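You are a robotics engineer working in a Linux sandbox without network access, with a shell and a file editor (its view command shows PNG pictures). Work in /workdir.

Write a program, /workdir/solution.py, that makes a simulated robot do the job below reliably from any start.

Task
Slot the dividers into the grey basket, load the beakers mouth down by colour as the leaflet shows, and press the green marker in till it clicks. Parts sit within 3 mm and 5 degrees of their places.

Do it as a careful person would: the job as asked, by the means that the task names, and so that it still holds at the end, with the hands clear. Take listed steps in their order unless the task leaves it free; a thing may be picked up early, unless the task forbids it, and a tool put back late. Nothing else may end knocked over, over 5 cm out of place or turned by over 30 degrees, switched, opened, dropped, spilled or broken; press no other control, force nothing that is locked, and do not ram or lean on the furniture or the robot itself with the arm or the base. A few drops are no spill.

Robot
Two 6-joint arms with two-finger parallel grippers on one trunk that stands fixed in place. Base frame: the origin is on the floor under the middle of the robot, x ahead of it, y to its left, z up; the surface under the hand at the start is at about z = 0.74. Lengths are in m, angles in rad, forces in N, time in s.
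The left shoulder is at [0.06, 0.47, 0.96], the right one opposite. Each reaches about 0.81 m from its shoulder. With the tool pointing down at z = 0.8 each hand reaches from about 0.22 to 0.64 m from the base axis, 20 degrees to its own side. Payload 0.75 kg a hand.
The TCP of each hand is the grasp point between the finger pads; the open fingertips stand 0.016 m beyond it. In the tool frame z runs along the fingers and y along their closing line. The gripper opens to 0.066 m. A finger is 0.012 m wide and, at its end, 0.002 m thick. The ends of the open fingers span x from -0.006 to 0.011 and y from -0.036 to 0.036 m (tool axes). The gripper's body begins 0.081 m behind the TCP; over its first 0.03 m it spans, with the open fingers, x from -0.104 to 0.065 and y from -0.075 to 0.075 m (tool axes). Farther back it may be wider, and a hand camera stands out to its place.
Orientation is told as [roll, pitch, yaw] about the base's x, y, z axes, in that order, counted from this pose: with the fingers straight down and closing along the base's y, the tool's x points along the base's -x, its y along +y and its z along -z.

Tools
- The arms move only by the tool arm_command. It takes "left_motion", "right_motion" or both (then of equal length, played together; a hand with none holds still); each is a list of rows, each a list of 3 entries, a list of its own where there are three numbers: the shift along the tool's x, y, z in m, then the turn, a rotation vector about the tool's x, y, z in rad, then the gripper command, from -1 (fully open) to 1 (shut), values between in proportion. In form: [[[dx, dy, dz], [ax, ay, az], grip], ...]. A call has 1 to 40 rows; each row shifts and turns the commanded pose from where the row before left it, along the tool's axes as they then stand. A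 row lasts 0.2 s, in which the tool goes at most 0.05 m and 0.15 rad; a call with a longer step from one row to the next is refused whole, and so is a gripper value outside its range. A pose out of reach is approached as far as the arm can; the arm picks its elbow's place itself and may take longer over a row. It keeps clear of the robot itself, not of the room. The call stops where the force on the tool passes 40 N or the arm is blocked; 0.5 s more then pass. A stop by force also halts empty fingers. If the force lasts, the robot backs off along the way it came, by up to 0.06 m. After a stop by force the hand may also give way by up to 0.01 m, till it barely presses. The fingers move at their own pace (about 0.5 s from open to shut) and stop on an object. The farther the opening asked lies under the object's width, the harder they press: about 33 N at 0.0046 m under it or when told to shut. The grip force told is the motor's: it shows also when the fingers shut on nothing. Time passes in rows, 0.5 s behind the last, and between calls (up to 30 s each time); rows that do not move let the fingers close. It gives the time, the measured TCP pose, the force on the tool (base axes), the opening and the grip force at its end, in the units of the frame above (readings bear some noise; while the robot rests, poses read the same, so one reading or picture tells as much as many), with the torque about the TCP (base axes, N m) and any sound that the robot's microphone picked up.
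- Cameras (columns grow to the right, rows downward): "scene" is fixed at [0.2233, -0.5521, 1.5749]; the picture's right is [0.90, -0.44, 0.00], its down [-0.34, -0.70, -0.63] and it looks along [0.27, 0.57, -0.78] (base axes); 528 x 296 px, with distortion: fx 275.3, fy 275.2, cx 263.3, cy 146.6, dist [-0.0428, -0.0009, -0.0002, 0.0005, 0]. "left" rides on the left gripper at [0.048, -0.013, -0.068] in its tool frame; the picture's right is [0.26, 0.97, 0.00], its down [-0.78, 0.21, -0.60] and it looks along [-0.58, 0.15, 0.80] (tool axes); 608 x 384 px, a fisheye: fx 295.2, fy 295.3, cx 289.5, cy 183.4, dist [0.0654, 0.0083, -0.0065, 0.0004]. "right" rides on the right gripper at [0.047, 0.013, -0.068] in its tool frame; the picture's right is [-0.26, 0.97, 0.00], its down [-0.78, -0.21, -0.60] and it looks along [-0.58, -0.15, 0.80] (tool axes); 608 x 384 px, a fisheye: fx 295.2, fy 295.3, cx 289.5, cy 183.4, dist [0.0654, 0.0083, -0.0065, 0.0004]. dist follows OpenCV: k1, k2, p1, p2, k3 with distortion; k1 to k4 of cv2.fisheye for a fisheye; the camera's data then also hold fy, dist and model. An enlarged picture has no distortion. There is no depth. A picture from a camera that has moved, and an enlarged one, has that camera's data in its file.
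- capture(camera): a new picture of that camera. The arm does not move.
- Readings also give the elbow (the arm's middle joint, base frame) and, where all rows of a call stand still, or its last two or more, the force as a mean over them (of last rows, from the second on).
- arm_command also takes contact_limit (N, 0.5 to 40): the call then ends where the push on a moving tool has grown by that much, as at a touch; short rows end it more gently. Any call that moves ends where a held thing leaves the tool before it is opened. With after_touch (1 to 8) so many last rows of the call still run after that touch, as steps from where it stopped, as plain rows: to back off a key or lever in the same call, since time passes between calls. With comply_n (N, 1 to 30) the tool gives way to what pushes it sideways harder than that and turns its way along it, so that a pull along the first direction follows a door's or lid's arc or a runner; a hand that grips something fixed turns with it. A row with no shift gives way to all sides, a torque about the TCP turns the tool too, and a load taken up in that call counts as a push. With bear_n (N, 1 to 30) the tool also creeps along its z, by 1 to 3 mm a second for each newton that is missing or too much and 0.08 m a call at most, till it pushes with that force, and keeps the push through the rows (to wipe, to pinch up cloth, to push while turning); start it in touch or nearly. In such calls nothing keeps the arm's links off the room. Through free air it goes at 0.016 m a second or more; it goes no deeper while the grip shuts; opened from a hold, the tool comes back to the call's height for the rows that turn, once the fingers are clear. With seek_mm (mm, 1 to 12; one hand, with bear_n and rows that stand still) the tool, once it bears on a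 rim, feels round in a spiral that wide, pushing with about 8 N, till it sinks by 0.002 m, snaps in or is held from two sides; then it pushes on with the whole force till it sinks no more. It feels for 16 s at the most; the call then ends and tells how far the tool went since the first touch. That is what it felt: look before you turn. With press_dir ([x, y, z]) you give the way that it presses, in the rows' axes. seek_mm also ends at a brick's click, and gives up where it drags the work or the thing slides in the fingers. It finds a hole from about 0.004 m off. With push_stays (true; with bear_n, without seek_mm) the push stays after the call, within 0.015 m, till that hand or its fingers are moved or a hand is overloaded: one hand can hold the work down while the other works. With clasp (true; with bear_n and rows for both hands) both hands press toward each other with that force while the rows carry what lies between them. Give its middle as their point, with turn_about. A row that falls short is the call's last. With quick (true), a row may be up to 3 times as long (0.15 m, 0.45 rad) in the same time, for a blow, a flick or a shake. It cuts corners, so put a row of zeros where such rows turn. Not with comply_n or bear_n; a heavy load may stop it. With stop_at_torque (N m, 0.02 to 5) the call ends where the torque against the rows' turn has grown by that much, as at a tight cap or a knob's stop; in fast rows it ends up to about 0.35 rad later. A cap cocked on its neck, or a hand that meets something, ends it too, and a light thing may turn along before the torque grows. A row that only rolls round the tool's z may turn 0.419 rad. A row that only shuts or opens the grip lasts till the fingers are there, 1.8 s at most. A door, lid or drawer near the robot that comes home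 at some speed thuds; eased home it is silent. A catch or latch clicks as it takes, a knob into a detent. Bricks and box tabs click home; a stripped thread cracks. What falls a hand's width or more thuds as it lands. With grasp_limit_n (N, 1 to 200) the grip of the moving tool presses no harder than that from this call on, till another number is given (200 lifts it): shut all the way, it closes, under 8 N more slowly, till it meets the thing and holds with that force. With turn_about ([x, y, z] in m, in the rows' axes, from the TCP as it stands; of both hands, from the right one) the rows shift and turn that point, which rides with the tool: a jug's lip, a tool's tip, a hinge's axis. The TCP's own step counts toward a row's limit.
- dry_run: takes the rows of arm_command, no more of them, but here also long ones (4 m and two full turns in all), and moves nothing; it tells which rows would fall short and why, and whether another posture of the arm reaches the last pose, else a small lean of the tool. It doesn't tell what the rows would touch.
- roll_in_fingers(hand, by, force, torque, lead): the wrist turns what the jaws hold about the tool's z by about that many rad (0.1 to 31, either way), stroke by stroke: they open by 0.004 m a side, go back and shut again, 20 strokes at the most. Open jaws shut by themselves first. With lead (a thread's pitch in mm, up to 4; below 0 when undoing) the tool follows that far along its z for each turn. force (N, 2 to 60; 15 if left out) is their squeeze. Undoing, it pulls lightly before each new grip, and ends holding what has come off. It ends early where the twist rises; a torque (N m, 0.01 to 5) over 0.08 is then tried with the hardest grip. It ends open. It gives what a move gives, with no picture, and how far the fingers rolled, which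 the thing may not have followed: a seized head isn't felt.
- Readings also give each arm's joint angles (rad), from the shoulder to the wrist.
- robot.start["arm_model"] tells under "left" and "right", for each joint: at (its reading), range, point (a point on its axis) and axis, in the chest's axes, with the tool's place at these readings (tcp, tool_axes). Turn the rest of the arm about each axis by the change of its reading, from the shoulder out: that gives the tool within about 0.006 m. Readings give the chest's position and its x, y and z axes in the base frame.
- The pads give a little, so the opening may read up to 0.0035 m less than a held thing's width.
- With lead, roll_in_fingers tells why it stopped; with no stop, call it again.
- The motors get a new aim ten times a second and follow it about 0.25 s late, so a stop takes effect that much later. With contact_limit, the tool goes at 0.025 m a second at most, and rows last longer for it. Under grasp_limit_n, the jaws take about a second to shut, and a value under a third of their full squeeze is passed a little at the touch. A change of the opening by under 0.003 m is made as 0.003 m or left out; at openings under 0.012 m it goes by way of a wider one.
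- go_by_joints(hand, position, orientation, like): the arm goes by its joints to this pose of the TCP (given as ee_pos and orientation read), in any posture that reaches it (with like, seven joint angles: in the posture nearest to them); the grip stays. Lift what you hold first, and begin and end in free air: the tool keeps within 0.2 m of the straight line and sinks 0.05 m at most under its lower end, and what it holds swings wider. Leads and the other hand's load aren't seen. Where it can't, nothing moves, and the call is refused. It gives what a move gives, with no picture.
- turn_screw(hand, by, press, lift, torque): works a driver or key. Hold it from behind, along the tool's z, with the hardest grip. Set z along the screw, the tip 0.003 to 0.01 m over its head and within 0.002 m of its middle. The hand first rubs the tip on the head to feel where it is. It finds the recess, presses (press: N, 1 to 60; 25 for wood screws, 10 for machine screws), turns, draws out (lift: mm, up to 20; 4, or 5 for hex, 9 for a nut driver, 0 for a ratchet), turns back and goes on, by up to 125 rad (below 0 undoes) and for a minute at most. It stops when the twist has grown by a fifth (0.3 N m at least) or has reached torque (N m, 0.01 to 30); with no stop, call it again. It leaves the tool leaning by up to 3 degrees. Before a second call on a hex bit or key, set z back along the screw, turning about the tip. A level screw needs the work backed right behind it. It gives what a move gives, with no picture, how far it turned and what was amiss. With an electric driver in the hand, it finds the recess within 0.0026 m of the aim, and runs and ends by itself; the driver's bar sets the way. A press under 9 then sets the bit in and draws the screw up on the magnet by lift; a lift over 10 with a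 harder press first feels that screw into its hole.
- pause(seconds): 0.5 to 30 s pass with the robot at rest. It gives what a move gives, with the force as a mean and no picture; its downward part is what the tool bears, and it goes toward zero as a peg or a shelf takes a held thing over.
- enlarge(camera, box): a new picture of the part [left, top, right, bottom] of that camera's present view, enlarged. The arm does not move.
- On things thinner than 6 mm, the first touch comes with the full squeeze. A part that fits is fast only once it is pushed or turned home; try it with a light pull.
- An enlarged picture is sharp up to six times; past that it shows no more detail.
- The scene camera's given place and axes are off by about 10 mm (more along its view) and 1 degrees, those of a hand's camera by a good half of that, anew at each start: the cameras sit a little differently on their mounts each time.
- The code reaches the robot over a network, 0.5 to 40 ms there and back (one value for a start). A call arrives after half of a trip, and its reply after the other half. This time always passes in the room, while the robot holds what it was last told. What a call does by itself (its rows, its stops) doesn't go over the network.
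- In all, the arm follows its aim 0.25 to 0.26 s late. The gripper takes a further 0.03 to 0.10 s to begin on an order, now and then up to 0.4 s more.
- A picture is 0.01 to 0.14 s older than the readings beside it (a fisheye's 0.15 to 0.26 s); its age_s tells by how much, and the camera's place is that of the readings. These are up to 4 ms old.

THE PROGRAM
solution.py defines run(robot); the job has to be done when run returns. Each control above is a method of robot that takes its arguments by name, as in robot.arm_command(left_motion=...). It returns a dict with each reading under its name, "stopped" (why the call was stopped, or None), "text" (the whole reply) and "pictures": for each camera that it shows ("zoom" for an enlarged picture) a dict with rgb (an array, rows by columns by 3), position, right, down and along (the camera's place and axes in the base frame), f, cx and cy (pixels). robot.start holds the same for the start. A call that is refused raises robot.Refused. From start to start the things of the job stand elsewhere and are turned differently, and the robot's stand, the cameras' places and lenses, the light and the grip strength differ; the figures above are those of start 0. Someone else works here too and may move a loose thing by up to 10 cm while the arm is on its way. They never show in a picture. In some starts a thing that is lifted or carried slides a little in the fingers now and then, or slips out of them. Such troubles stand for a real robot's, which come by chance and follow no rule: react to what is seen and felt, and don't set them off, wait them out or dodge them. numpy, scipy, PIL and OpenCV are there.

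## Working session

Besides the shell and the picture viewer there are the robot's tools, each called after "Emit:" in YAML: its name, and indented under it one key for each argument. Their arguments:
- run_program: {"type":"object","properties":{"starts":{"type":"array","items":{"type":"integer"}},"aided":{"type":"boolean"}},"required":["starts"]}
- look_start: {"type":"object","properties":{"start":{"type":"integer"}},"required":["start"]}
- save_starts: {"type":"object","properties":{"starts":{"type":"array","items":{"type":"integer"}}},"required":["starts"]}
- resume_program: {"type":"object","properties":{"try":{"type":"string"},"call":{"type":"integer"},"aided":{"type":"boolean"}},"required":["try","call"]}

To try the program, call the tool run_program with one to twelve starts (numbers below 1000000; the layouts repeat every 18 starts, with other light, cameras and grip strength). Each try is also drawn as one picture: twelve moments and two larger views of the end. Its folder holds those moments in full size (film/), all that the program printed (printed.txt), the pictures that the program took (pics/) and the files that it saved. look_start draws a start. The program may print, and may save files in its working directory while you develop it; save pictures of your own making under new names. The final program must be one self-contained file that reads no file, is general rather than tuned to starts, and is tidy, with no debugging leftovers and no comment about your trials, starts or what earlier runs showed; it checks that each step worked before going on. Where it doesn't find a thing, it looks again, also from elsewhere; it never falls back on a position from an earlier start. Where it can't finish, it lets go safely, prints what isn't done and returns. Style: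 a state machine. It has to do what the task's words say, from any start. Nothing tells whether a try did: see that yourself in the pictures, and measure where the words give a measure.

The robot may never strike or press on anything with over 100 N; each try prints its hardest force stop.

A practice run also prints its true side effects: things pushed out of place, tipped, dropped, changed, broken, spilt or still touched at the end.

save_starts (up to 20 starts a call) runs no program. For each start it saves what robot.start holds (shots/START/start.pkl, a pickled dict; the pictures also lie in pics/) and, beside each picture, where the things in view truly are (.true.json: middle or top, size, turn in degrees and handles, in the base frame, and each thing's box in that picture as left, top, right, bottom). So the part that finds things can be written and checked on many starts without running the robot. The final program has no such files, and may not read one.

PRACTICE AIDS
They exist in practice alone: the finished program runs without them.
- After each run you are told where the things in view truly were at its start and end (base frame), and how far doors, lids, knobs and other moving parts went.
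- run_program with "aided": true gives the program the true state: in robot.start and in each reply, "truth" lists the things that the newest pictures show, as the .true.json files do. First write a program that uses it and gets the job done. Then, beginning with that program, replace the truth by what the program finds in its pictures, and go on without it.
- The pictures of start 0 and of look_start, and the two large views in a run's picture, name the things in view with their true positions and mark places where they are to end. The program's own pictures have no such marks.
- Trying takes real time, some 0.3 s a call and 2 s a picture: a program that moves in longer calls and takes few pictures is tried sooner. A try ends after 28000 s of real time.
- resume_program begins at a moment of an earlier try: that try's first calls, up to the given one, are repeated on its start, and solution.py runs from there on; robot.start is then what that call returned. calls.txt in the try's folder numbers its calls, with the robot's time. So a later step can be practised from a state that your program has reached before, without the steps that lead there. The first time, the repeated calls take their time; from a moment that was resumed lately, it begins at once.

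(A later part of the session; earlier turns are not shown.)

```bash
cd /workdir && cat src/p4_arm.py
```

```text
# ----------------------------------------------------------------------------------------------
# Arms
# ----------------------------------------------------------------------------------------------

LINK = 0.303
WRIST_TO_TCP = 0.2
WRIST_REACH = 0.602
JOINT_STIFFNESS = np.array([43.0, 265.0, 227.0, 10.4, 37.0, 10.4])
OPEN_GAP = 0.066


class Trouble(Exception):
    """A step did not go as it should."""


class Slipped(Trouble):
    """What the hand held has left it."""


class Chain:
    """The kinematics of one arm, from the robot's own model."""

    USED = [0, 1, 3, 4, 5, 6]

    def __init__(self, model, chest):
        self.at, self.limits = np.array(model['at'])[self.USED], np.array(model['range'])[self.USED]
        self.points = np.array(model['point'])[self.USED] + chest
        self.axes = unit(np.array(model['axis'])[self.USED])
        self.home = pose(Rotation.from_matrix(np.transpose(model['tool_axes'])).as_matrix(), chest + model['tcp'])
        self.shoulder = self.points[1]

    def _walk(self, q):
        T, frames = np.eye(4), []
        for R, point in zip(rot(self.axes * (q - self.at)[:, None]), self.points):
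            frames.append(T)
            T = T @ pose(R, point - R @ point)
        return T @ self.home, np.array(frames)

    def tool(self, q):
        return self._walk(q)[0]

    def jacobian(self, q):
        T, frames = self._walk(q)
        axes = np.einsum('kij,kj->ki', frames[:, :3, :3], self.axes)
        points = np.einsum('kij,kj->ki', frames[:, :3, :3], self.points) + frames[:, :3, 3]
        return T, np.hstack([np.cross(axes, T[:3, 3] - points), axes]).T

    def solve(self, goal, q):
        """The joint angles near q that come closest to a pose, and how far they miss it."""
        for _ in range(25):
            T, J = self.jacobian(q)
            error = np.r_[goal[:3, 3] - T[:3, 3], rotvec(goal @ inverse(T))]
            if np.abs(error).max() < 2e-6:
                break
            step = np.linalg.solve(J.T @ J + 1e-6 * np.eye(6), J.T @ error)
            q = q + step / max(1, np.abs(step).max() / 0.25)
            q[2] = max(q[2], 0.24)
        return q, np.abs(error).max()

    def to_polar(self, T):
        """Bearing, radius and height of the wrist; then the tool's swing and spin against that bearing."""
        x, y, z = apply(T, [0, 0, -WRIST_TO_TCP]) - self.shoulder
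        bearing = np.arctan2(y, x)
        local = rot(-bearing * UP) @ T[:3, :3] @ TOOL_DOWN
        axis = np.cross(UP, local[:, 2])
        swing = unit(axis) * np.arctan2(np.linalg.norm(axis), local[2, 2])
        return np.array([bearing, np.hypot(x, y), z, swing[0], swing[1], yaw_of(rot(-swing) @ local)])

    def from_polar(self, polar):
        bearing, radius, height, swing_x, swing_y, spin = polar
        R = rot(bearing * UP) @ rot([swing_x, swing_y, 0]) @ rot(spin * UP) @ TOOL_DOWN
        return pose(R, self.shoulder + radius * heading(bearing) + height * UP + WRIST_TO_TCP * R[:, 2])

    def _wrist(self, T):
        """Bearing, elevation and distance of the wrist from the shoulder, and how much farther it could go."""
        x, y, z = np.moveaxis(T[..., :3, 3] - WRIST_TO_TCP * T[..., :3, 2] - self.shoulder, -1, 0)
        elevation, distance = np.arctan2(z, np.hypot(x, y)), np.sqrt(x * x + y * y + z * z)
        reach = np.minimum(WRIST_REACH, 2 * LINK * np.cos(np.maximum(0.21 - elevation, 0)))
        return np.arctan2(y, x), elevation, distance, reach - distance

    def spare(self, T):
        return self._wrist(T)[3]

    def posture(self, T):
        """The forearm's roll, the wrist's bend and the hand's spin at any array of poses."""
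        bearing, elevation, distance, _ = self._wrist(T)
        slope = (elevation - np.arccos(np.minimum(distance / (2 * LINK), 1)))[..., None]
        forearm, axis = heading(bearing) * np.cos(slope) + UP * np.sin(slope), T[..., :3, 2]
        hinge = unit(np.cross(forearm, axis))
        roll = np.arccos(np.clip((hinge * heading(bearing + np.pi / 2)).sum(-1), -1, 1))
        spin = np.arctan2((hinge * T[..., :3, 0]).sum(-1), (hinge * T[..., :3, 1]).sum(-1))
        return roll, np.arccos(np.clip((forearm * axis).sum(-1), -1, 1)), spin

    def slack(self, T):
        """How much farther than these poses the wrist could go; below zero they are out of reach."""
        bearing, elevation, distance, spare = self._wrist(T)
        roll, bend, spin = self.posture(T)
        easy = (roll < 1.3) & (bend > 0.4) & (bend < 2.05) & (np.abs(spin) < 2.85 - 0.35 * roll)
        return np.where(easy & (np.abs(bearing) < 1.75) & (distance * np.cos(elevation) > 0.2), spare, -1.0)

    def lean_in(self, T, pivot, spare=0.002):
        """The pose T, leant towards the shoulder about a pivot just as far as the reach demands."""
        axis = unit(np.cross(pivot - self.shoulder, UP))
        for angle in np.arange(0, 0.6, 0.004):
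            leant = about(pivot, pose(rot(angle * axis))) @ T
            if self.spare(leant) >= spare:
                break
        return leant


class Friction:
    """Learns how far each joint stays behind its command: a sag, and a band against its way of moving."""

    BAND = np.radians([0.10, 0.85, 0.36, 0.15, 0.2, 0.2])
    SCATTER = np.radians([0.08, 0.12, 0.15, 0.13, 0.15, 0.14])

    def __init__(self):
        self.state = np.column_stack([np.zeros(6), self.BAND])
        self.spread = np.array([np.diag([band, 0.25 * band]) ** 2 for band in self.BAND])

    def lag(self, way):
        return self.state[:, 0] + way * self.state[:, 1]

    def loosen(self, travel):
        self.spread[:, 0, 0] += (self.BAND * (0.04 + np.minimum(1.2 * travel, 0.7))) ** 2

    def learn(self, lag, way, sliding):
        surprise = lag - self.lag(way)
        for joint in np.flatnonzero((way != 0) & (sliding | (way * surprise > -self.SCATTER))):
            h, spread = np.array([1, way[joint]]), self.spread[joint]
            gain = spread @ h / (h @ spread @ h + self.SCATTER[joint] ** 2)
            change = surprise[joint] if sliding[joint] else surprise[joint] + way[joint] * self.SCATTER[joint]
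            self.state[joint] += gain * change
            self.spread[joint] = spread - np.outer(gain, h @ spread)


class Arm:
    """Moves a hand to true poses, allowing for the joints' offsets and friction."""

    def __init__(self, robot, side):
        start = robot.start
        self.robot, self.side = robot, side
        self.chain = Chain(start['arm_model'][side], np.array(start['chest position']))
        self.offsets, self.grip, self.shut, self.sounds = np.zeros(6), -1.0, False, []
        self._take(start)
        self.lens = View(start['pictures'][side])
        self.mount = self.finger_mount = self.told_mount = inverse(self.tool) @ self.lens.pose
        self.command = self.q.copy()
        self.friction = Friction()

    tool = property(lambda self: self.chain.tool(self.q + self.offsets))
    camera = property(lambda self: self.tool @ self.mount)
    gap = property(lambda self: self.reply[self.side + '_finger_gap'])
    holds = property(lambda self: self.grip == 1 and self.shut and self.gap > 0.0012)

    def _take(self, reply):
        self.reply = reply
        R = Rotation.from_euler('xyz', reply[self.side + '_orientation']).as_matrix() @ TOOL_DOWN
        rough = np.array(reply[self.side + '_joint angles'])[Chain.USED]
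        self.q = self.chain.solve(pose(R, reply[self.side + '_ee_pos']), rough)[0]
        if reply.get('heard'):
            self.sounds.append(reply['heard'])

    def _send(self, rows, **options):
        held = self.holds
        self._take(self.robot.arm_command(**{self.side + '_motion': rows}, **options))
        note('lag', self.side, self.q, self.command, self.reply[self.side + '_ft_force'], self.reply[self.side + '_wrist_torque'])
        stopped = bool(self.reply['stopped']) or 'short by' in self.reply['text']
        if stopped:
            self.command = self.q + self.friction.lag(0)
            self.friction.loosen(1)
        if held and not self.holds:
            raise Slipped(f'the {self.side} hand lost what it held')
        return not stopped

    def _joint_path(self, path):
        q, angles = self.q + self.offsets, []
        for T in path:
            q, miss = self.chain.solve(T, q)
            read = q - self.offsets
            if miss > 0.001 or np.any(read < self.chain.limits[:, 0]) or np.any(read > self.chain.limits[:, 1]):
                raise Trouble(f'a pose is out of the {self.side} arm\'s reach')
            angles.append(read)
        return angles

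    def follow(self, path, free=True, rest=1, **options):
        """Leads the tool through true poses, one a row, and tells whether it got through them all.

        Free moves, which touch nothing, also teach the arm how far its joints lag.
        """
        angles = self._joint_path(path)
        rows, last = [], self.chain.tool(self.command)
        way, farthest, turning = np.zeros(6), self.q, self.q
        for q in angles:
            moving = (np.abs(q - farthest) > 7e-4) | ((q - farthest) * way > 0)
            turning = np.where(moving & (np.sign(q - farthest) != way), farthest, turning)
            way, farthest = np.where(moving, np.sign(q - farthest), way), np.where(moving, q, farthest)
            self.command = q + self.friction.lag(way)
            self.command[2] = max(self.command[2], 0.26)
            T = self.chain.tool(self.command)
            rows += self._rows(inverse(last) @ T)
            last = T
        rows += self._rows(np.eye(4)) * rest
        self.friction.loosen(np.abs(angles[-1] - self.q)[:3].max())
        for first in range(0, len(rows), 40):
            if not self._send(rows[first:first + 40], **options):
                return False
        if free:
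            self.friction.learn(self.command - self.q, way, (self.q - turning) * way > 0.0015)
        return True

    def _rows(self, step):
        way, turn = step[:3, 3], rotvec(step)
        count = int(max(np.linalg.norm(way) / 0.049, np.linalg.norm(turn) / 0.148)) + 1
        return [[(rot(-turn * i / count) @ way / count).tolist(), (turn / count).tolist(), float(self.grip)]
                for i in range(count)]

    def line(self, goal, step=0.012, **options):
        """Goes straight to a pose."""
        start = self.tool
        way, angles = goal[:3, 3] - start[:3, 3], rotvec(goal @ inverse(start))
        count = int(max(np.linalg.norm(way) / step, np.linalg.norm(angles) / (5 * step))) + 1
        if not self.follow([between(start, goal, k / count) for k in range(1, count + 1)], **options):
            raise Trouble(f'the {self.side} arm was stopped on its way')

    def swing(self, goal, step=0.04):
        """Goes to a pose on an arc round the shoulder, without dipping, starting and ending gently."""
        start = self.tool
        a, b = self.chain.to_polar(start), self.chain.to_polar(goal)
        change, length = b - a, np.linalg.norm(goal[:3, 3] - start[:3, 3])
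        angle = max(np.linalg.norm(change[3:5]), abs(change[5] + change[0]), abs(change[5]))
        count, path = int(max(length / step, angle / (3.2 * step))) + 2, []
        for s in 0.5 - 0.5 * np.cos(np.arange(1, count) / count * np.pi):
            polar = a + s * change
            polar[2] += max(0, start[2, 3] + s * (goal[2, 3] - start[2, 3]) - self.chain.from_polar(polar)[2, 3])
            polar[1] = min(polar[1], np.sqrt(WRIST_REACH ** 2 - polar[2] ** 2))
            path.append(self.chain.from_polar(polar))
        if not self.follow(path + [goal]):
            raise Trouble(f'the {self.side} arm was stopped on its way')

    def above(self, T, height):
        """The pose T, raised by some height and leant in if it would be out of reach there."""
        raised = shift(0, 0, height) @ T
        return self.chain.lean_in(raised, raised[:3, 3] - 0.05 * UP)

    def miss(self, goal, point=PINCH):
        """How far the tool is from a pose: the shift of a point in its frame and the turn, in the base's axes."""
        return np.r_[apply(goal, point) - apply(self.tool, point), rotvec(goal @ inverse(self.tool))]

    def _jacobian(self, point):
        tool, J = self.chain.jacobian(self.q + self.offsets)
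        J[:3] += np.cross(J[3:].T, tool[:3, :3] @ point).T
        return J

    def settle(self, goal, point=PINCH, level=0.0007, height=0.002, angle=0.012, tries=8):
        """Corrects the tool's pose in free air, sparing the joints, until a point in its frame is at its goal."""
        weight = np.array([0.0002, 0.0002, 0.0008, 0.005, 0.005, 0.003]) ** -2
        for attempt in range(tries + 1):
            error, J = self.miss(goal, point), self._jacobian(point)
            ease = 1 + max(0, attempt - 3) / 4
            there = np.all(np.array([np.hypot(*error[:2]), abs(error[2]), np.linalg.norm(error[3:])])
                           < ease * np.array([level, height, angle]))
            if there or attempt == tries:
                return there
            change = np.linalg.solve(J.T @ (J * weight[:, None]) + np.eye(6) / 0.015 ** 2, J.T @ (weight * error))
            self.follow([self.chain.tool(self.q + self.offsets + change)])

    def lower(self, goal, point=PINCH, step=0.007, within=0.001, most=0.008):
        """Sinks straight to a pose in short steps, pressing lightly at most, and tells whether it got there."""
        extra = 0.0
        for _ in range(40):
            height = -self.miss(goal, point)[2]
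            if height < within:
                return True
            wanted = max(height - step, 0)
            if extra > most or not self.follow([shift(0, 0, wanted - extra) @ goal], free=False):
                break
            extra = max(extra + np.clip(0.6 * (-self.miss(goal, point)[2] - wanted), -0.002, 0.003), -0.002)
        return False

    def push(self, goal, force, point=PINCH, rows=4):
        """Bears straight down with a force at the pose goal, by leading each joint as far as it will yield."""
        strain = self._jacobian(point)[2] * -force / JOINT_STIFFNESS
        target = self._joint_path([goal])[0] + strain + self.friction.lag(np.tanh(strain / Friction.BAND))
        poses = [self.chain.tool(self.command + s * (target - self.command)) for s in np.linspace(0, 1, rows + 1)]
        self.command = target
        return self._send(sum((self._rows(inverse(a) @ b) for a, b in zip(poses, poses[1:])), []) + self._rows(np.eye(4)))

    def relax(self):
        """Takes the strain out of the joints, so that the hand stays where it is when it lets go."""
        self.push(self.tool, 0.0, rows=2)

    def set_gap(self, gap, squeeze=200):
        self.grip, self.shut = float(np.clip(1 - 2 * gap / OPEN_GAP, -1, 1)), False
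        self._send(self._rows(np.eye(4)), grasp_limit_n=squeeze)
        self.shut = gap == 0

    def frame(self, points):
        """The box of this hand's picture that holds some points, or None if enlarging would not pay."""
        uv, size = self.lens.project(apply(inverse(self.camera), points)), self.lens.size
        low, high = np.clip(uv.min(0) - 12, 0, size), np.clip(uv.max(0) + 12, 0, size)
        half = np.minimum(np.maximum((high - low) / 2, max(52, 0.3 * np.max(high - low))), size / 2)
        middle = np.clip((low + high) / 2, half, size - half)
        return np.int32(np.r_[middle - half, middle + half]).tolist() if half.max() < 190 else None

    def look(self, points=None):
        """A picture from this hand's camera with the fingers masked, enlarged round some points if any are given."""
        held = self.holds
        self._take(self.robot.pause(seconds=0.5))
        if held and not self.holds:
            raise Slipped(f'the {self.side} hand lost what it held')
        box = None if points is None else self.frame(points)
        if box is None:
            view = View(self.robot.capture(camera=self.side)['pictures'][self.side])
        else:
            view = View(self.robot.enlarge(camera=self.side, box=box)['pictures']['zoom'])
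        view.arm, view.q, view.pose = self, self.q, self.camera
        block_fingers(view, self.mount, self.gap)
        return view


class Calibration:
    """Finds the joints' offsets and the cameras' mounts from the hands' views of the basket.

    The unknowns are twelve for each arm and (x, y, yaw) for each place the basket has stood in.
    """

    ARM_SIGMA = np.r_[np.radians([1.2, 0.5, 0.6, 2.5, 1.2, 1.5]), [0.0004] * 3, [0.006] * 3]
    FIT_SIGMA = np.r_[[0.0002] * 3, [0.0012] * 3]

    def __init__(self, arms):
        self.arms, self.sightings = list(arms), []
        self.x, self.covariance = np.zeros(24), np.diag(np.tile(self.ARM_SIGMA, 2) ** 2)

    basket = property(lambda self: flat_pose(*self.x[-3:]))

    def new_place(self, T):
        self.x = np.r_[self.x, T[0, 3], T[1, 3], yaw_of(T)]
        self._solve()

    def turn_round(self):
        """Takes the basket's other end for its front."""
        self.x[26::3] += np.pi
        self.sightings = [(arm, q, place, T @ HALF_TURN, weight * np.outer(*[[-1, -1, 1] * 2] * 2))
                          for arm, q, place, T, weight in self.sightings]

    def _columns(self, arm, place):
        return np.r_[12 * self.arms.index(arm) + np.arange(12), place + np.arange(3)]

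    def _error(self, arm, q, place, T):
        """How a sighting differs from the basket's expected pose, and the slope of that."""
        x = self.x[self._columns(arm, place)]
        tool, J = arm.chain.jacobian(q + x[:6])
        basket = flat_pose(*x[12:])
        error = pose_vector(inverse(tool @ small_pose(x[6:12]) @ arm.finger_mount @ T) @ basket)
        twists = np.hstack([J, np.kron(np.eye(2), tool[:3, :3])])
        twists[:3] += np.cross(twists[3:].T, basket[:3, 3] - tool[:3, 3]).T
        return error, np.kron(np.eye(2), basket[:3, :3].T) @ np.hstack([-twists, np.eye(6)[:, [0, 1, 5]]])

    def doubt(self, view):
        """How far the basket may lie from where a view should show it: shift and turn."""
        place = len(self.x) - 3
        J = self._error(view.arm, view.q, place, inverse(view.pose) @ self.basket)[1]
        columns = self._columns(view.arm, place)
        sigma = np.sqrt(np.diag(J @ self.covariance[np.ix_(columns, columns)] @ J.T))
        return 2.5 * sigma[:3].max(), 2 * sigma[3:].max()

    def _spread(self, fit):
        return 9 * np.linalg.inv(fit.information + np.eye(6)) + np.diag(self.FIT_SIGMA ** 2)

    def surprise(self, view, fit):
        """How many standard deviations a fit lies from the basket's expected pose."""
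        place = len(self.x) - 3
        error, J = self._error(view.arm, view.q, place, fit.T)
        columns = self._columns(view.arm, place)
        spread = self._spread(fit) + J @ self.covariance[np.ix_(columns, columns)] @ J.T
        return np.sqrt(error @ np.linalg.solve(spread, error))

    def add(self, view, fit):
        self.sightings.append((view.arm, view.q, len(self.x) - 3, fit.T, np.linalg.inv(self._spread(fit))))
        self._solve()
        view.pose = view.arm.chain.tool(view.q + view.arm.offsets) @ view.arm.mount

    def _solve(self):
        prior = np.r_[np.tile(self.ARM_SIGMA, 2), np.tile([0.05, 0.05, 0.3], len(self.x) // 3 - 8)] ** -2
        for _ in range(3):
            H, pull = np.diag(prior), np.zeros(len(self.x))
            pull[:24] = -prior[:24] * self.x[:24]
            for arm, q, place, T, weight in self.sightings:
                error, J = self._error(arm, q, place, T)
                weight = weight / (1 + error @ weight @ error / 60)
                columns = self._columns(arm, place)
                H[np.ix_(columns, columns)] += J.T @ weight @ J
                pull[columns] -= J.T @ weight @ error
            self.covariance = np.linalg.inv(H)
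            self.x = self.x + self.covariance @ pull
        for arm, x in zip(self.arms, self.x[:24].reshape(2, 12)):
            arm.offsets, arm.mount = x[:6], small_pose(x[6:]) @ arm.finger_mount
```

```bash
cd /workdir && cat src/p5_plan.py src/p6_scene.py dev/wrap.py dev/lib.py dev/lay.py dev/t_plan.py
```

```text
# ----------------------------------------------------------------------------------------------
# Planning
# ----------------------------------------------------------------------------------------------

# A finger's cross-sections in the tool's frame: z, its span along x and how far it stands out from the pad.
FINGER_SECTIONS = ((0.016, -0.004, 0.008, 0.0025), (0.002, -0.007, 0.011, 0.008), (-0.012, -0.011, 0.015, 0.014),
                   (-0.025, -0.016, 0.023, 0.019), (-0.037, -0.020, 0.027, 0.024), (-0.06, -0.026, 0.022, 0.03))
HAND_BODY = np.array([(x, y, z) for x, z in ((0.055, -0.063), (0.065, -0.077)) for y in np.linspace(-0.04, 0.04, 5)]
                     + [(x, y, -0.081) for x in np.linspace(-0.104, 0.065, 7) for y in np.linspace(-0.075, 0.075, 7)])
TALLEST = TABLE + FLOOR + BEAKER_PROFILE[-1][1]
RELAY_COST = 3.0
BASKET_LEEWAY = (0.042, 0.42)


class Seat:
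    """The place of one part, in the basket's frame."""

    def __init__(self, name, T):
        self.name, self.T = name, T


SEATS = ([Seat('black divider', flat_pose(0, k * CELL_PITCH[1], 0, FLOOR)) for k in (0.5, -0.5)]
         + [Seat('white divider', flat_pose(k * CELL_PITCH[0], 0, np.pi / 2, FLOOR)) for k in (0.5, -0.5)]
         + [Seat(colour + ' beaker', flat_pose(*(CELL_PITCH * [column, row]), 0, FLOOR))
            for colour, row in (('blue', 1), ('yellow', 0), ('red', -1)) for column in (-1, 0, 1)]
         + [Seat('green marker', shift(SOCKET))])


class Move:
    """One carry: the tool's pose in the part's frame, and the part's poses where it is taken and where it goes."""

    def __init__(self, arm, part, grasp, start, end, seat=None):
        self.arm, self.part, self.grasp, self.start, self.end, self.seat = arm, part, grasp, start, end, seat


def hand_points(gap):
    fingers = [(x, side * (gap / 2 + y), z) for z, back, front, thick in FINGER_SECTIONS
               for x in np.linspace(back, front, 3) for y in (thick / 6, thick / 2, thick) for side in (-1, 1)]
    return np.vstack([fingers, HAND_BODY])


def hand_room(poses, gap, obstacles):
    """How far the hand stays from the table and the obstacles at each of some poses."""
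    points = np.einsum('kij,nj->kni', poses[:, :3, :3], hand_points(gap)) + poses[:, None, :3, 3]
    room = points[..., 2] - TABLE
    for part in obstacles:
        corners = part.corners(0.025)
        near = np.all((points > corners.min(0)) & (points < corners.max(0)), -1)
        room[near] = np.minimum(room[near], part.clearance(points[near]))
    return room.min(1)


def shortfall(value, wanted):
    return np.maximum(1 - value / wanted, 0) ** 2


def stance_costs(arm, poses, gap, obstacles, spare=0.0):
    """How awkward it is to work at each of an array of tool poses; infinite where it cannot be done."""
    slack = np.minimum(arm.chain.slack(poses) - spare, arm.chain.slack(shift(0, 0, 0.055) @ poses))
    roll, bend, spin = arm.chain.posture(poses)
    room = np.zeros(slack.shape)
    room[slack >= 0] = hand_room(poses[slack >= 0], gap, obstacles)
    tilt = np.arccos(np.clip(-poses[..., 2, 2], -1, 1))
    cost = ((tilt / 0.5) ** 2 + 0.1 * spin ** 2 + 0.5 * roll ** 2 + shortfall(bend, 0.8)
            + 0.8 * shortfall(slack, 0.025) + 3 * shortfall(room, 0.012))
    return np.where(room > 0.0025, cost, np.inf)


class Stances:
    """The best way for an arm to hold a part at a pose, for each of some grasps."""

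    def __init__(self, arm, part, T, obstacles, grasps=None, spare=0.0):
        self.arm, self.part = arm, part
        self.grasps = np.array([tool_pose(part.pinch, 0, tilt) for tilt in part.tilts] if grasps is None else grasps)
        turned = np.array([T @ turn(angle) for angle in part.turns])
        costs = stance_costs(arm, turned @ self.grasps[:, None], part.opening, [p for p in obstacles if p is not part], spare)
        self.cost, self.poses = costs.min(1), turned[costs.argmin(1)]

    def cost_to(self, end):
        return np.min(self.cost + end.cost)

    def move_to(self, end, seat=None):
        k = np.argmin(self.cost + end.cost)
        return Move(self.arm, self.part, self.grasps[k], self.poses[k], end.poses[k], seat)


def needed_tilt(arm, points):
    """About how far the hand must be tilted to reach some points."""
    distance = np.linalg.norm((points - arm.chain.shoulder)[..., :2], axis=-1)
    return np.arcsin(np.clip((distance - 0.582) / WRIST_TO_TCP, 0, 1))


@functools.cache
def seat_grasps(seat):
    """Tool poses in the basket's frame that hold a divider in its seat, or the marker beside the loaded beakers."""
    kind = Divider if 'divider' in seat.name else Marker
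    poses = np.array([seat.T @ turn(angle) @ tool_pose(kind.pinch, 0, tilt) for tilt in kind.tilts for angle in kind.turns])
    basket = shift(TABLE * UP)
    load = [Beaker('red', basket @ other.T) for other in SEATS if 'beaker' in other.name and kind is Marker]
    return poses[hand_room(basket @ poses, kind.opening, load + [Basket(basket)]) > 0.003]


def wall_grasps():
    """Tool poses in the basket's frame, and openings, that pinch the top of a wall or the boss."""
    x, y = BASKET_HALF - WALL / 2
    spots = ([(side * x, along, np.pi / 2, 0.024) for side in (-1, 1) for along in (-0.07, 0, 0.07)]
             + [(along, side * y, 0, 0.024) for side in (-1, 1) for along in (-0.075, 0.075)]
             + [(0, y, 0, 0.024), (0, SOCKET[1] - 0.002, np.pi / 2, 0.048)])
    return [(np.array([tool_pose(np.array([x, y, RIM - 0.008]), yaw + back, tilt)
                       for back in (0, np.pi) for tilt in np.arange(-2, 7) * 0.1]), gap) for x, y, yaw, gap in spots]


class Planner:
    """Chooses which hand takes which part where, and where the basket should stand for that."""

    def __init__(self, scene):
        self.scene = scene

    def stances(self, arm, part, T, grasps=None):
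        spare = 0.006 if isinstance(part, Marker) else 0.0
        return Stances(arm, part, T, self.scene.parts, grasps, spare)

    def takes(self, arm, part):
        """Ways to take a part where it is; a divider just out of reach is taken with a slight lean."""
        T = part.T
        stances = self.stances(arm, part, T)
        if isinstance(part, Divider) and stances.cost.min() > 3:
            side = np.sign(apply(inverse(T), arm.chain.shoulder)[1])
            for lean in np.arange(1, 10) * 0.03:
                leant = self.stances(arm, part, T @ about(part.pinch, pose(rot([-side * lean, 0, 0]))))
                better = leant.cost + 20 * lean < stances.cost
                stances.cost[better], stances.poses[better] = leant.cost[better] + 20 * lean, leant.poses[better]
        return stances

    def free_spots(self, part, middle, count):
        """Poses on the bare table, well clear of everything, that are nearest to a point."""
        grid = np.array([(x, y, TABLE + 0.01) for x in np.arange(0.26, 0.56, 0.02) for y in np.arange(-0.38, 0.4, 0.02)])
        room = np.min([other.clearance(grid) for other in self.scene.parts if other is not part], 0)
        score = np.linalg.norm(grid[:, :2] - middle, axis=1) + 0.3 * shortfall(room, 0.09)
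        score[room < 0.055] = np.inf
        spots = np.array([flat_pose(x, y, 0) for x, y, _ in grid])
        return best_apart(spots, -score, count, 0.035)

    def next_move(self, parts, seats):
        """The first carry of the easiest way to bring parts to seats, by way of the table if need be."""
        scene, sample = self.scene, parts[0]
        takes = {(arm, part): self.takes(arm, part) for arm in scene.arms for part in parts}
        puts = {(arm, part, seat): self.stances(arm, part, scene.basket.T @ seat.T)
                for arm in scene.arms for part in parts for seat in seats}
        spots = self.free_spots(None, (0.36, 0.0), 8) if isinstance(sample, Beaker) else []
        stops = [{arm: Stances(arm, sample, T, scene.parts) for arm in scene.arms} for T in spots]

        def best_way(part, seat):
            ways = [(takes[arm, part].cost_to(puts[arm, part, seat]), takes[arm, part], puts[arm, part, seat], seat)
                    for arm in scene.arms]
            ways += [(RELAY_COST + takes[first, part].cost_to(stop[first]) + stop[second].cost_to(puts[second, part, seat]),
                      takes[first, part], stop[first], None)
                     for stop in stops for first, second in itertools.product(scene.arms, repeat=2)]
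            return min(ways, key=lambda way: way[0])

        ways = {(part, seat): best_way(part, seat) for part in parts for seat in seats}
        count = min(len(parts), len(seats))
        pairings = [list(zip(some, chosen)) for some in itertools.permutations(parts, count)
                    for chosen in itertools.combinations(seats, count)]
        pairs = min(pairings, key=lambda pairs: sum(min(ways[pair][0], 100) for pair in pairs))
        possible = [ways[pair] + (pair[1],) for pair in pairs if np.isfinite(ways[pair][0])]
        if not possible:
            return None
        _, take, put, seat, _ = max(possible, key=lambda way: (way[3] is not None and way[1].part.relayed, self.depth(way[4])))
        return take.move_to(put, seat)

    def depth(self, seat):
        """How far a seat lies from the nearer shoulder; the far ones are filled first."""
        return min(np.linalg.norm(apply(self.scene.basket.T, seat.T[:3, 3]) - arm.chain.shoulder) for arm in self.scene.arms)

    def strains(self, baskets, seats):
        """How hard the seats are to reach with the basket at each of some poses; above 1 it is better moved."""
        left, worst = self.scene.left.chain, np.zeros(len(baskets))
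        for seat in seats:
            if 'beaker' in seat.name:
                strain = np.min([needed_tilt(arm, (baskets @ seat.T)[:, :3, 3]) for arm in self.scene.arms], 0) / 0.55
            else:
                poses = baskets[:, None] @ seat_grasps(seat)
                slack = np.minimum(left.slack(poses) - 0.008, left.slack(shift(0, 0, 0.055) @ poses) - 0.002)
                tilt = np.arccos(np.clip(-poses[..., 2, 2], -1, 1))
                strain = np.where(slack > 0, tilt / 0.5 + 0.5 * shortfall(slack, 0.015), 3 - 5 * np.maximum(slack, -0.2)).min(1)
            worst = np.maximum(worst, strain)
        return worst

    def basket_move(self, seats, least):
        """A drag that brings the seats into easier reach, if their strain is above least and there is one."""
        start, home = self.scene.basket.T, self.scene.basket_home
        now = self.strains(start[None], seats)[0]
        if now <= least:
            return None
        shifts = [(0, 0)] + list(itertools.product((0.022, BASKET_LEEWAY[0], 0.07, 0.1, 0.14), np.arange(16) * np.pi / 8))
        ways = np.array([(*way, angle) for way in shifts for angle in np.arange(-6, 7) * BASKET_LEEWAY[1] / 4])
        goals = np.array([shift(length * heading(way)) @ home @ turn(angle) for length, way, angle in ways])
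        beyond = np.maximum(ways[:, 0] / BASKET_LEEWAY[0], np.abs(ways[:, 2]) / BASKET_LEEWAY[1])
        moves = inverse(start) @ goals
        costs = (np.maximum(self.strains(goals, seats), 0.6) + 2 * np.linalg.norm(moves[:, :2, 3], axis=1)
                 + 0.3 * np.abs(moves[:, 1, 0]) + (beyond > 1.01) * (0.8 + 0.2 * beyond))
        for k in np.argsort(costs)[:np.sum(costs < now - 0.1)]:
            move = self.clear_way(goals[k]) and self.drag_to(goals[k])
            if move:
                return move
        return None

    def clear_way(self, goal):
        """Whether the basket can slide to a pose without meeting anything or going farther back."""
        scene, start = self.scene, self.scene.basket.T
        outline = Edges()
        outline.rectangle([0, 0, 0.01], [BASKET_HALF[0], 0, 0], [0, BASKET_HALF[1], 0], 0.02, UP)
        outline = np.vstack([outline.point, box_corners([[*-BASKET_HALF, 0.01], [*BASKET_HALF, 0.01]]), box_corners(BOSS)])
        points = np.array([apply(between(start, goal, share), outline) for share in np.linspace(0, 1, 5)])
        if points[..., 0].max() > points[0, :, 0].max() + 0.002 or points[-1, :, 0].min() < min(0.22, points[0, :, 0].min()):
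            return False
        for part in scene.parts:
            if part is not scene.basket and not scene.in_basket(part):
                room = part.clearance(points).min(1) - (0.022 if isinstance(part, Marker) else 0)
                if room.min() < min(0.012, room[0] - 0.001):
                    return False
        return True

    def drag_to(self, goal):
        scene, best, lowest = self.scene, None, np.inf
        outside = [part for part in scene.parts if part is not scene.basket and not scene.in_basket(part)]
        inside = [part for part in scene.parts if scene.in_basket(part)]
        for arm, (grasps, gap) in itertools.product([arm for arm in scene.arms if not arm.holds], wall_grasps()):
            costs = (stance_costs(arm, scene.basket.T @ grasps, gap, outside + inside, 0.005)
                     + stance_costs(arm, goal @ grasps, gap, outside, 0.005))
            spins = [arm.chain.posture(T @ grasps)[2] for T in (scene.basket.T, goal)]
            costs[np.abs(spins[0] - spins[1]) > 2] = np.inf
            if costs.min() < lowest:
                best, lowest = Move(arm, scene.basket, grasps[costs.argmin()], scene.basket.T, goal), costs.min()
                best.opening = gap
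        return best
# ----------------------------------------------------------------------------------------------
# Looking at the table
# ----------------------------------------------------------------------------------------------

GOOD_MATCH = 0.66
SAFE_HEIGHT = 0.96
SURVEY_HEIGHT = 1.04
WORK_MIDDLE = np.array([0.46, 0.08, TABLE])


class Cell:
    """The two arms, their calibration and what is known of the basket."""

    def __init__(self, robot):
        self.left, self.right = Arm(robot, 'left'), Arm(robot, 'right')
        self.calibration = Calibration((self.left, self.right))
        self.basket, self.dividers, self.beakers, self.marker = Basket(np.eye(4)), [], [], None

    @property
    def parts(self):
        return [self.basket] + self.dividers + self.beakers + [self.marker] * (self.marker is not None)

    def other(self, arm):
        return self.right if arm is self.left else self.left

    @staticmethod
    def bearing(arm, point):
        x, y = point[:2] - arm.chain.shoulder[:2]
        return np.arctan2(y, x)

    def viewpoint(self, arm, target, height, spin=0.0, tilt=0.1):
        """A pose in reach, with the TCP at that height, whose camera has the target beside the fingers."""
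        bearing = self.bearing(arm, target)
        for _ in range(40):
            R = rot(bearing * UP) @ rot([0, -tilt, 0]) @ rot(spin * UP) @ TOOL_DOWN
            sight = R @ unit(arm.mount[:3, 2] - 0.28 * arm.mount[:3, 1])
            eye = height + (R @ arm.mount[:3, 3])[2]
            T = pose(R, target + sight * (eye - target[2]) / sight[2] - R @ arm.mount[:3, 3])
            if arm.chain.slack(T) > 0.01 or tilt > 0.8:
                break
            tilt += 0.03
        polar = arm.chain.to_polar(T)
        polar[1] = np.clip(polar[1], 0.2, np.sqrt((WRIST_REACH - 0.01) ** 2 - polar[2] ** 2))
        return arm.chain.from_polar(polar)

    def rise(self, arm, height=SAFE_HEIGHT):
        """Lifts the tool straight up, drawing it in as far as the reach demands."""
        polar = arm.chain.to_polar(arm.tool)
        lift = height - arm.tool[2, 3]
        if lift > 0.005:
            polar[2] += lift
            polar[1] = min(polar[1], np.sqrt(WRIST_REACH ** 2 - polar[2] ** 2))
            arm.swing(arm.chain.from_polar(polar))

    def park(self, arm):
        self.rise(arm)
        goal = pose(tool_rotation(0), arm.chain.shoulder + [0.3, 0, 0.04])
        if np.linalg.norm(arm.miss(goal)[:3]) > 0.03:
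            arm.swing(goal, 0.04)

    def find_mount(self, arm):
        """Fits the camera's mount to the open fingers, against several backgrounds if need be."""
        told, fits = arm.finger_mount, []
        for spin, height in ((0, 1.04), (0.9, 1.0), (-0.9, 1.0), (1.8, 1.06), (-1.8, 1.06)):
            arm.swing(pose(tool_rotation(spin, 0.3), arm.chain.shoulder + [0.36, 0, height - 0.96]), 0.04)
            view = arm.look()
            view.blocked[:] = 0
            fits.append(fit_mount(view, told, arm.gap))
            if sum(fit.match > 0.88 for fit in fits) >= 2:
                break
        best = sorted(fits, key=lambda fit: -fit.match)[:2]
        say('mount', arm.side, np.array([f.match for f in fits]), pose_vector(inverse(best[0].T) @ best[1].T) * 1e3)
        if best[0].match < 0.6:
            raise Trouble(f'the {arm.side} camera does not show its fingers')
        between = pose_vector(inverse(best[0].T) @ best[1].T) * (0.5 if best[1].match > 0.8 else 0)
        arm.mount = arm.finger_mount = inverse(best[0].T @ small_pose(between))

    def search_basket(self, view):
        """The best fit of the basket anywhere in a view."""
        fits = [self.basket.fit(view, inverse(view.pose) @ flat_pose(x, y, yaw + quarter), self.parts, 0.024, 0.05)
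                for x, y, yaw in Basket.candidates(view) for quarter in (0, np.pi / 2)]
        return max(fits, key=lambda fit: fit.match, default=None)

    def sight_basket(self, view):
        """Fits the basket where it is thought to be, and learns from that."""
        doubt, tilt = self.calibration.doubt(view)
        fit = self.basket.fit(view, inverse(view.pose) @ self.basket.T, self.parts, np.clip(doubt, 0.003, 0.03), max(tilt, 0.01))
        surprise = self.calibration.surprise(view, fit)
        say('basket', view.arm.side, 'doubt %.1f %.1f match %.2f n %d surprise %.1f' % (doubt * 1e3, np.degrees(tilt), fit.match, fit.count, surprise))
        if fit.match < GOOD_MATCH or fit.count < 100 or surprise > 8:
            return None
        self.calibration.add(view, fit)
        self.basket.T = self.calibration.basket
        return fit

    def find_basket(self, arm):
        for offset, spin in (((0, 0), 0), ((0, 0.1), 0.5), ((0, -0.12), -0.5), ((0.08, 0), 0), ((-0.1, 0), 0)):
            arm.swing(self.viewpoint(arm, WORK_MIDDLE + [*offset, 0], SURVEY_HEIGHT, spin), 0.04)
            view = arm.look()
            fit = self.search_basket(view)
            say('search', fit and fit.match)
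            if fit and fit.match > GOOD_MATCH:
                self.calibration.new_place(view.pose @ fit.T)
                self.calibration.add(view, fit)
                self.basket.T = self.calibration.basket
                return
        raise Trouble('the basket is not to be seen')

    def calibrate(self, arm):
        """Views the basket from many postures; gives the evidence that its boss is where it is thought to be."""
        evidence, good = 0.0, 0
        for height, spin, tilt in ((1.02, 0, 0), (0.95, 0.7, 0.3), (0.93, 1.5, 0.1), (0.91, 0, 0.5), (0.93, -1.5, 0.45),
                                   (0.92, -0.7, 0), (0.96, 0.3, 0.2), (0.96, -1.1, 0.3), (0.98, 1.1, 0.5)):
            arm.swing(self.viewpoint(arm, self.basket.place, height, spin, tilt), 0.04)
            view = arm.look()
            fit = self.sight_basket(view)
            if fit:
                good += 1
                evidence += self.basket.boss_evidence(view, fit.T, self.parts)
            if good == 6:
                return evidence
        raise Trouble(f'the {arm.side} arm could not be calibrated on the basket')

    def survey(self):
        self.park(self.right)
        self.park(self.left)
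        for arm in (self.left, self.right):
            arm.set_gap(OPEN_GAP)
            self.find_mount(arm)
        self.find_basket(self.left)
        evidence = 0.0
        for arm in (self.left, self.right):
            evidence += self.calibrate(arm)
            self.park(arm)
        if evidence < 0:
            self.calibration.turn_round()
            self.basket.T = self.calibration.basket




# ---- development only: log of everything ----
import pickle, traceback, time as _time, sys as _sys
LOG = []
def note(*a):
    LOG.append(('note',) + a)
_look = Arm.look
def _logged_look(self, box=None):
    v = _look(self, box)
    LOG.append(('view', self.side, _sys._getframe(1).f_code.co_name + '/' + _sys._getframe(2).f_code.co_name, SPY.picture, dict(pose=v.pose.copy(), mount=self.mount.copy(), gap=self.gap, q=self.q.copy(), tool=self.tool, clock=self.reply['clock']), SPY.truth))
    return v
Arm.look = _logged_look
class Spy:
    def __init__(s, robot):
        s.robot, s.start, s.Refused = robot, robot.start, robot.Refused
        s.truth = robot.start.get('truth'); s.picture = None; s.clock = 0; s.known = {}
    def __getattr__(s, name):
        f = getattr(s.robot, name)
        def call(**kw):
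            r = f(**kw)
            if r.get('pictures'):
                s.picture = dict(list(r['pictures'].values())[0]); s.truth = r.get('truth')
                s.picture['rgb'] = cv2.imencode('.png', s.picture['rgb'])[1]
            else:
                s.clock = r.get('clock', s.clock)
                LOG.append(('call', name, {k: (v if 'motion' not in k else len(v)) for k, v in kw.items()}, {k: v for k, v in r.items() if k not in ('pictures', 'truth')}))
                extra = [l for l in r['text'].split('\n') if l.split(':')[0].split('_')[0].split(' ')[0] not in ('clock', 'left', 'right', 'chest') or 'short' in l]
                if extra or r.get('stopped'): say('  [%s %s]' % (list(kw)[0][:5], ' | '.join(extra)[:200]))
            return r
        return call
_lines = []
def say(*a):
    np.set_printoptions(precision=2, suppress=True, linewidth=200)
    _lines.append('%6.1f ' % SPY.clock + ' '.join(str(x) for x in a)); note('say', _lines[-1])
_run = run
def run(robot):
    global SPY
    SPY = Spy(robot); t0 = _time.time()
    try:
        _run(SPY)
    except Exception:
        say(traceback.format_exc()); print(traceback.format_exc()[-600:])
    finally:
        say('wall %.0f' % (_time.time() - t0))
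        LOG.append(('start', {k: v for k, v in robot.start.items() if k != 'pictures'}))
        pickle.dump(LOG, open('log.pkl', 'wb')); open('say.txt', 'w').write('\n'.join(_lines) + '\n')
import sys, pickle, glob, time
sys.path.insert(0,'/workdir/dev')
for _f in sorted(glob.glob('/workdir/src/p*.py')): exec(compile(open(_f).read(), _f, 'exec'))
from mont import mont
np.set_printoptions(precision=2,suppress=True,linewidth=170)
def load(run): return pickle.load(open(glob.glob(f'/workdir/runs/{run}/log.pkl')[0],'rb'))
def rpose(r,h): return pose(Rotation.from_euler('xyz', r[h + '_orientation']).as_matrix() @ TOOL_DOWN, r[h + '_ee_pos'])
def true_basket(t):
    T=flat_pose(*t['centre'][:2],np.radians(t['yaw'])); return T@shift(0,0.013,0)
def draw(view, edges, T, im=None, col=(0,255,0), s=1):
    if im is None:
        im=view.rgb.copy(); im[view.blocked>0]=im[view.blocked>0]*0.7+np.array([40,0,40])
        if s!=1: im=cv2.resize(im,None,fx=s,fy=s,interpolation=cv2.INTER_CUBIC)
    uv=view.project(apply(T,edges.point))
    for u in uv[view.inside(uv,1)]:
        u=np.round((u+0.5)*s-0.5).astype(int); im[u[1],u[0]]=col
        if s>1: im[u[1]:u[1]+2,u[0]:u[0]+2]=col
    return im
CAMERA_MOUNT = {'left': pose(rot([-0.54395, -0.4188, 1.26416]), [0.0474, -0.0126, -0.0678]),
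                'right': pose(rot([-0.44819, -0.5825, 1.75955]), [0.0474, 0.0126, -0.0678])}
def last(s='*'): return sorted(glob.glob(f'/workdir/runs/*_start{s}'))[-1].split('/')[-1]
def view_of(e):
    p=dict(e[3]); p['rgb']=cv2.imdecode(p['rgb'],1); v=View(p); v.pose=e[4]['pose']; v.info=e[4]; block_fingers(v,e[4]['mount'],e[4]['gap']); return v
def fits_of(log):
    out=[];v=None
    for e in log:
        if e[0]=='view': v=e
        if e[0]=='note' and e[1]=='part': out.append((v,)+e[2:])
    return out
def make(name,T):
    return Divider(name.split()[0],T) if 'divider' in name else Marker(T) if 'marker' in name else Beaker(name.split()[0],T)
def bright(im,g=0.6): return np.uint8(255*(im/255.)**g)
from lib import *
import json
def truth_of(s):
    T={}
    for cam in ('scene','left','right'):
        for t in (lambda d:d if isinstance(d,list) else d['things'])(json.load(open(f'/workdir/shots/{s}/pics/000_{cam}.true.json'))):
            T[(t['name'],tuple(t['centre']))]=t
    return list(T.values())
if __name__=='__main__':
  ims=[]
  for s in range(18):
    im=np.full((200,330,3),255,np.uint8); k=260
    P=lambda p:(int(175-p[1]*k),int(215-p[0]*k))
    for sg in (1,-1):
        cv2.circle(im,P((0.06,0.47*sg)),int(0.6*k),(200,200,200),1); cv2.circle(im,P((0.06,0.47*sg)),int(0.665*k),(230,200,200),1)
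    for t in truth_of(s):
        n=t['name']; c=t['centre']
        col=(255,0,0) if 'red' in n else (0,0,255) if 'blue' in n else (220,180,0) if 'yellow' in n else (0,160,0) if 'green' in n else (0,0,0) if 'black' in n else (140,140,140)
        if n.endswith('beaker'): cv2.circle(im,P(c),int(0.0285*k),col,-1); continue
        T=flat_pose(c[0],c[1],np.radians(t['yaw'])); a,b=np.array(t['size'][:2])/2
        cv2.polylines(im,[np.int32([P(p) for p in apply(T,[[a,b,0],[a,-b,0],[-a,-b,0],[-a,b,0]])])],True,col,1)
        if 'basket' in n: cv2.circle(im,P(apply(T,[0,-0.11,0])),3,(0,160,0),-1)
    cv2.putText(im,str(s),(3,15),0,0.5,(0,0,0)); ims.append(im)
  mont(ims,4)
from lib import *
from lay import truth_of
class A:
    holds=False
    def __init__(s,st,side): s.side=side; s.chain=Chain(st['arm_model'][side],np.array(st['chest position']))
class Sc:
    def in_basket(s,p): return p is not s.basket and np.all(np.abs(apply(inverse(s.basket.T),p.place)[:2])<[0.12,0.135])
for s in (map(int,sys.argv[1:]) if len(sys.argv)>1 else range(18)):
    st=pickle.load(open(f'/workdir/shots/{s}/start.pkl','rb')); sc=Sc(); sc.arms=sc.left,sc.right=A(st,'left'),A(st,'right'); sc.parts=[]; t0=time.time()
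    for t in truth_of(s):
        n=t['name']
        if 'basket' in n: sc.basket=p=Basket(true_basket(t))
        elif n.endswith('divider'): p=Divider(n.split()[1],flat_pose(*t['centre'][:2],np.radians(t['yaw']),TABLE+0.006))
        elif n.endswith('beaker'): p=Beaker(n.split()[0],flat_pose(*t['centre'][:2],0))
        elif n=='green marker': p=Marker(flat_pose(*t['centre'][:2],0,TABLE+0.014))
        else: continue
        sc.parts.append(p)
    sc.basket_home=sc.basket.T.copy(); pl=Planner(sc); todo=list(SEATS); done=set(); out=[]; phase=None
    while todo and len(out)<40:
        name=todo[0].name; kind='divider' in name
        if kind!=phase:
            phase=kind; seats=[x for x in todo if ('divider' in x.name)==kind]; a=pl.strains(sc.basket.T[None],seats)[0]; m=pl.basket_move(seats,1.0)
            if m:
                D=m.end@inverse(sc.basket.T)
                for p in [p for p in sc.parts if sc.in_basket(p)]: p.T=D@p.T
                sc.basket.T=m.end; out.append('[%.1f>%.1f %s %.0fmm %.0fd]'%(a,pl.strains(m.end[None],seats)[0],m.arm.side[0],1e3*np.linalg.norm(m.end[:3,3]-sc.basket_home[:3,3]),np.degrees(wrap(yaw_of(m.end)-yaw_of(sc.basket_home)))))
            else: out.append('[%.1f]'%a)
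        parts=[p for p in sc.parts if p.name==name and p not in done]
        if not parts: out.append('unseen'); todo=[x for x in todo if x.name!=name]; continue
        m=pl.next_move(parts,[x for x in todo if x.name==name])
        if not m: out.append('FAIL-'+name[:3]); todo=[x for x in todo if x.name!=name]; continue
        out.append('%s%s%d%s'%('' if m.seat else '~',m.arm.side[0].upper(),round(np.degrees(np.arcsin(m.grasp[0,2]))),'' if lean_of(m.start)<0.01 else '(lean%.0f)'%np.degrees(lean_of(m.start))))
        m.part.T=m.end; m.part.relayed=True
        if m.seat: todo.remove(m.seat); done.add(m.part)
    print(s,' '.join(out),'%.0fs'%(time.time()-t0))
```

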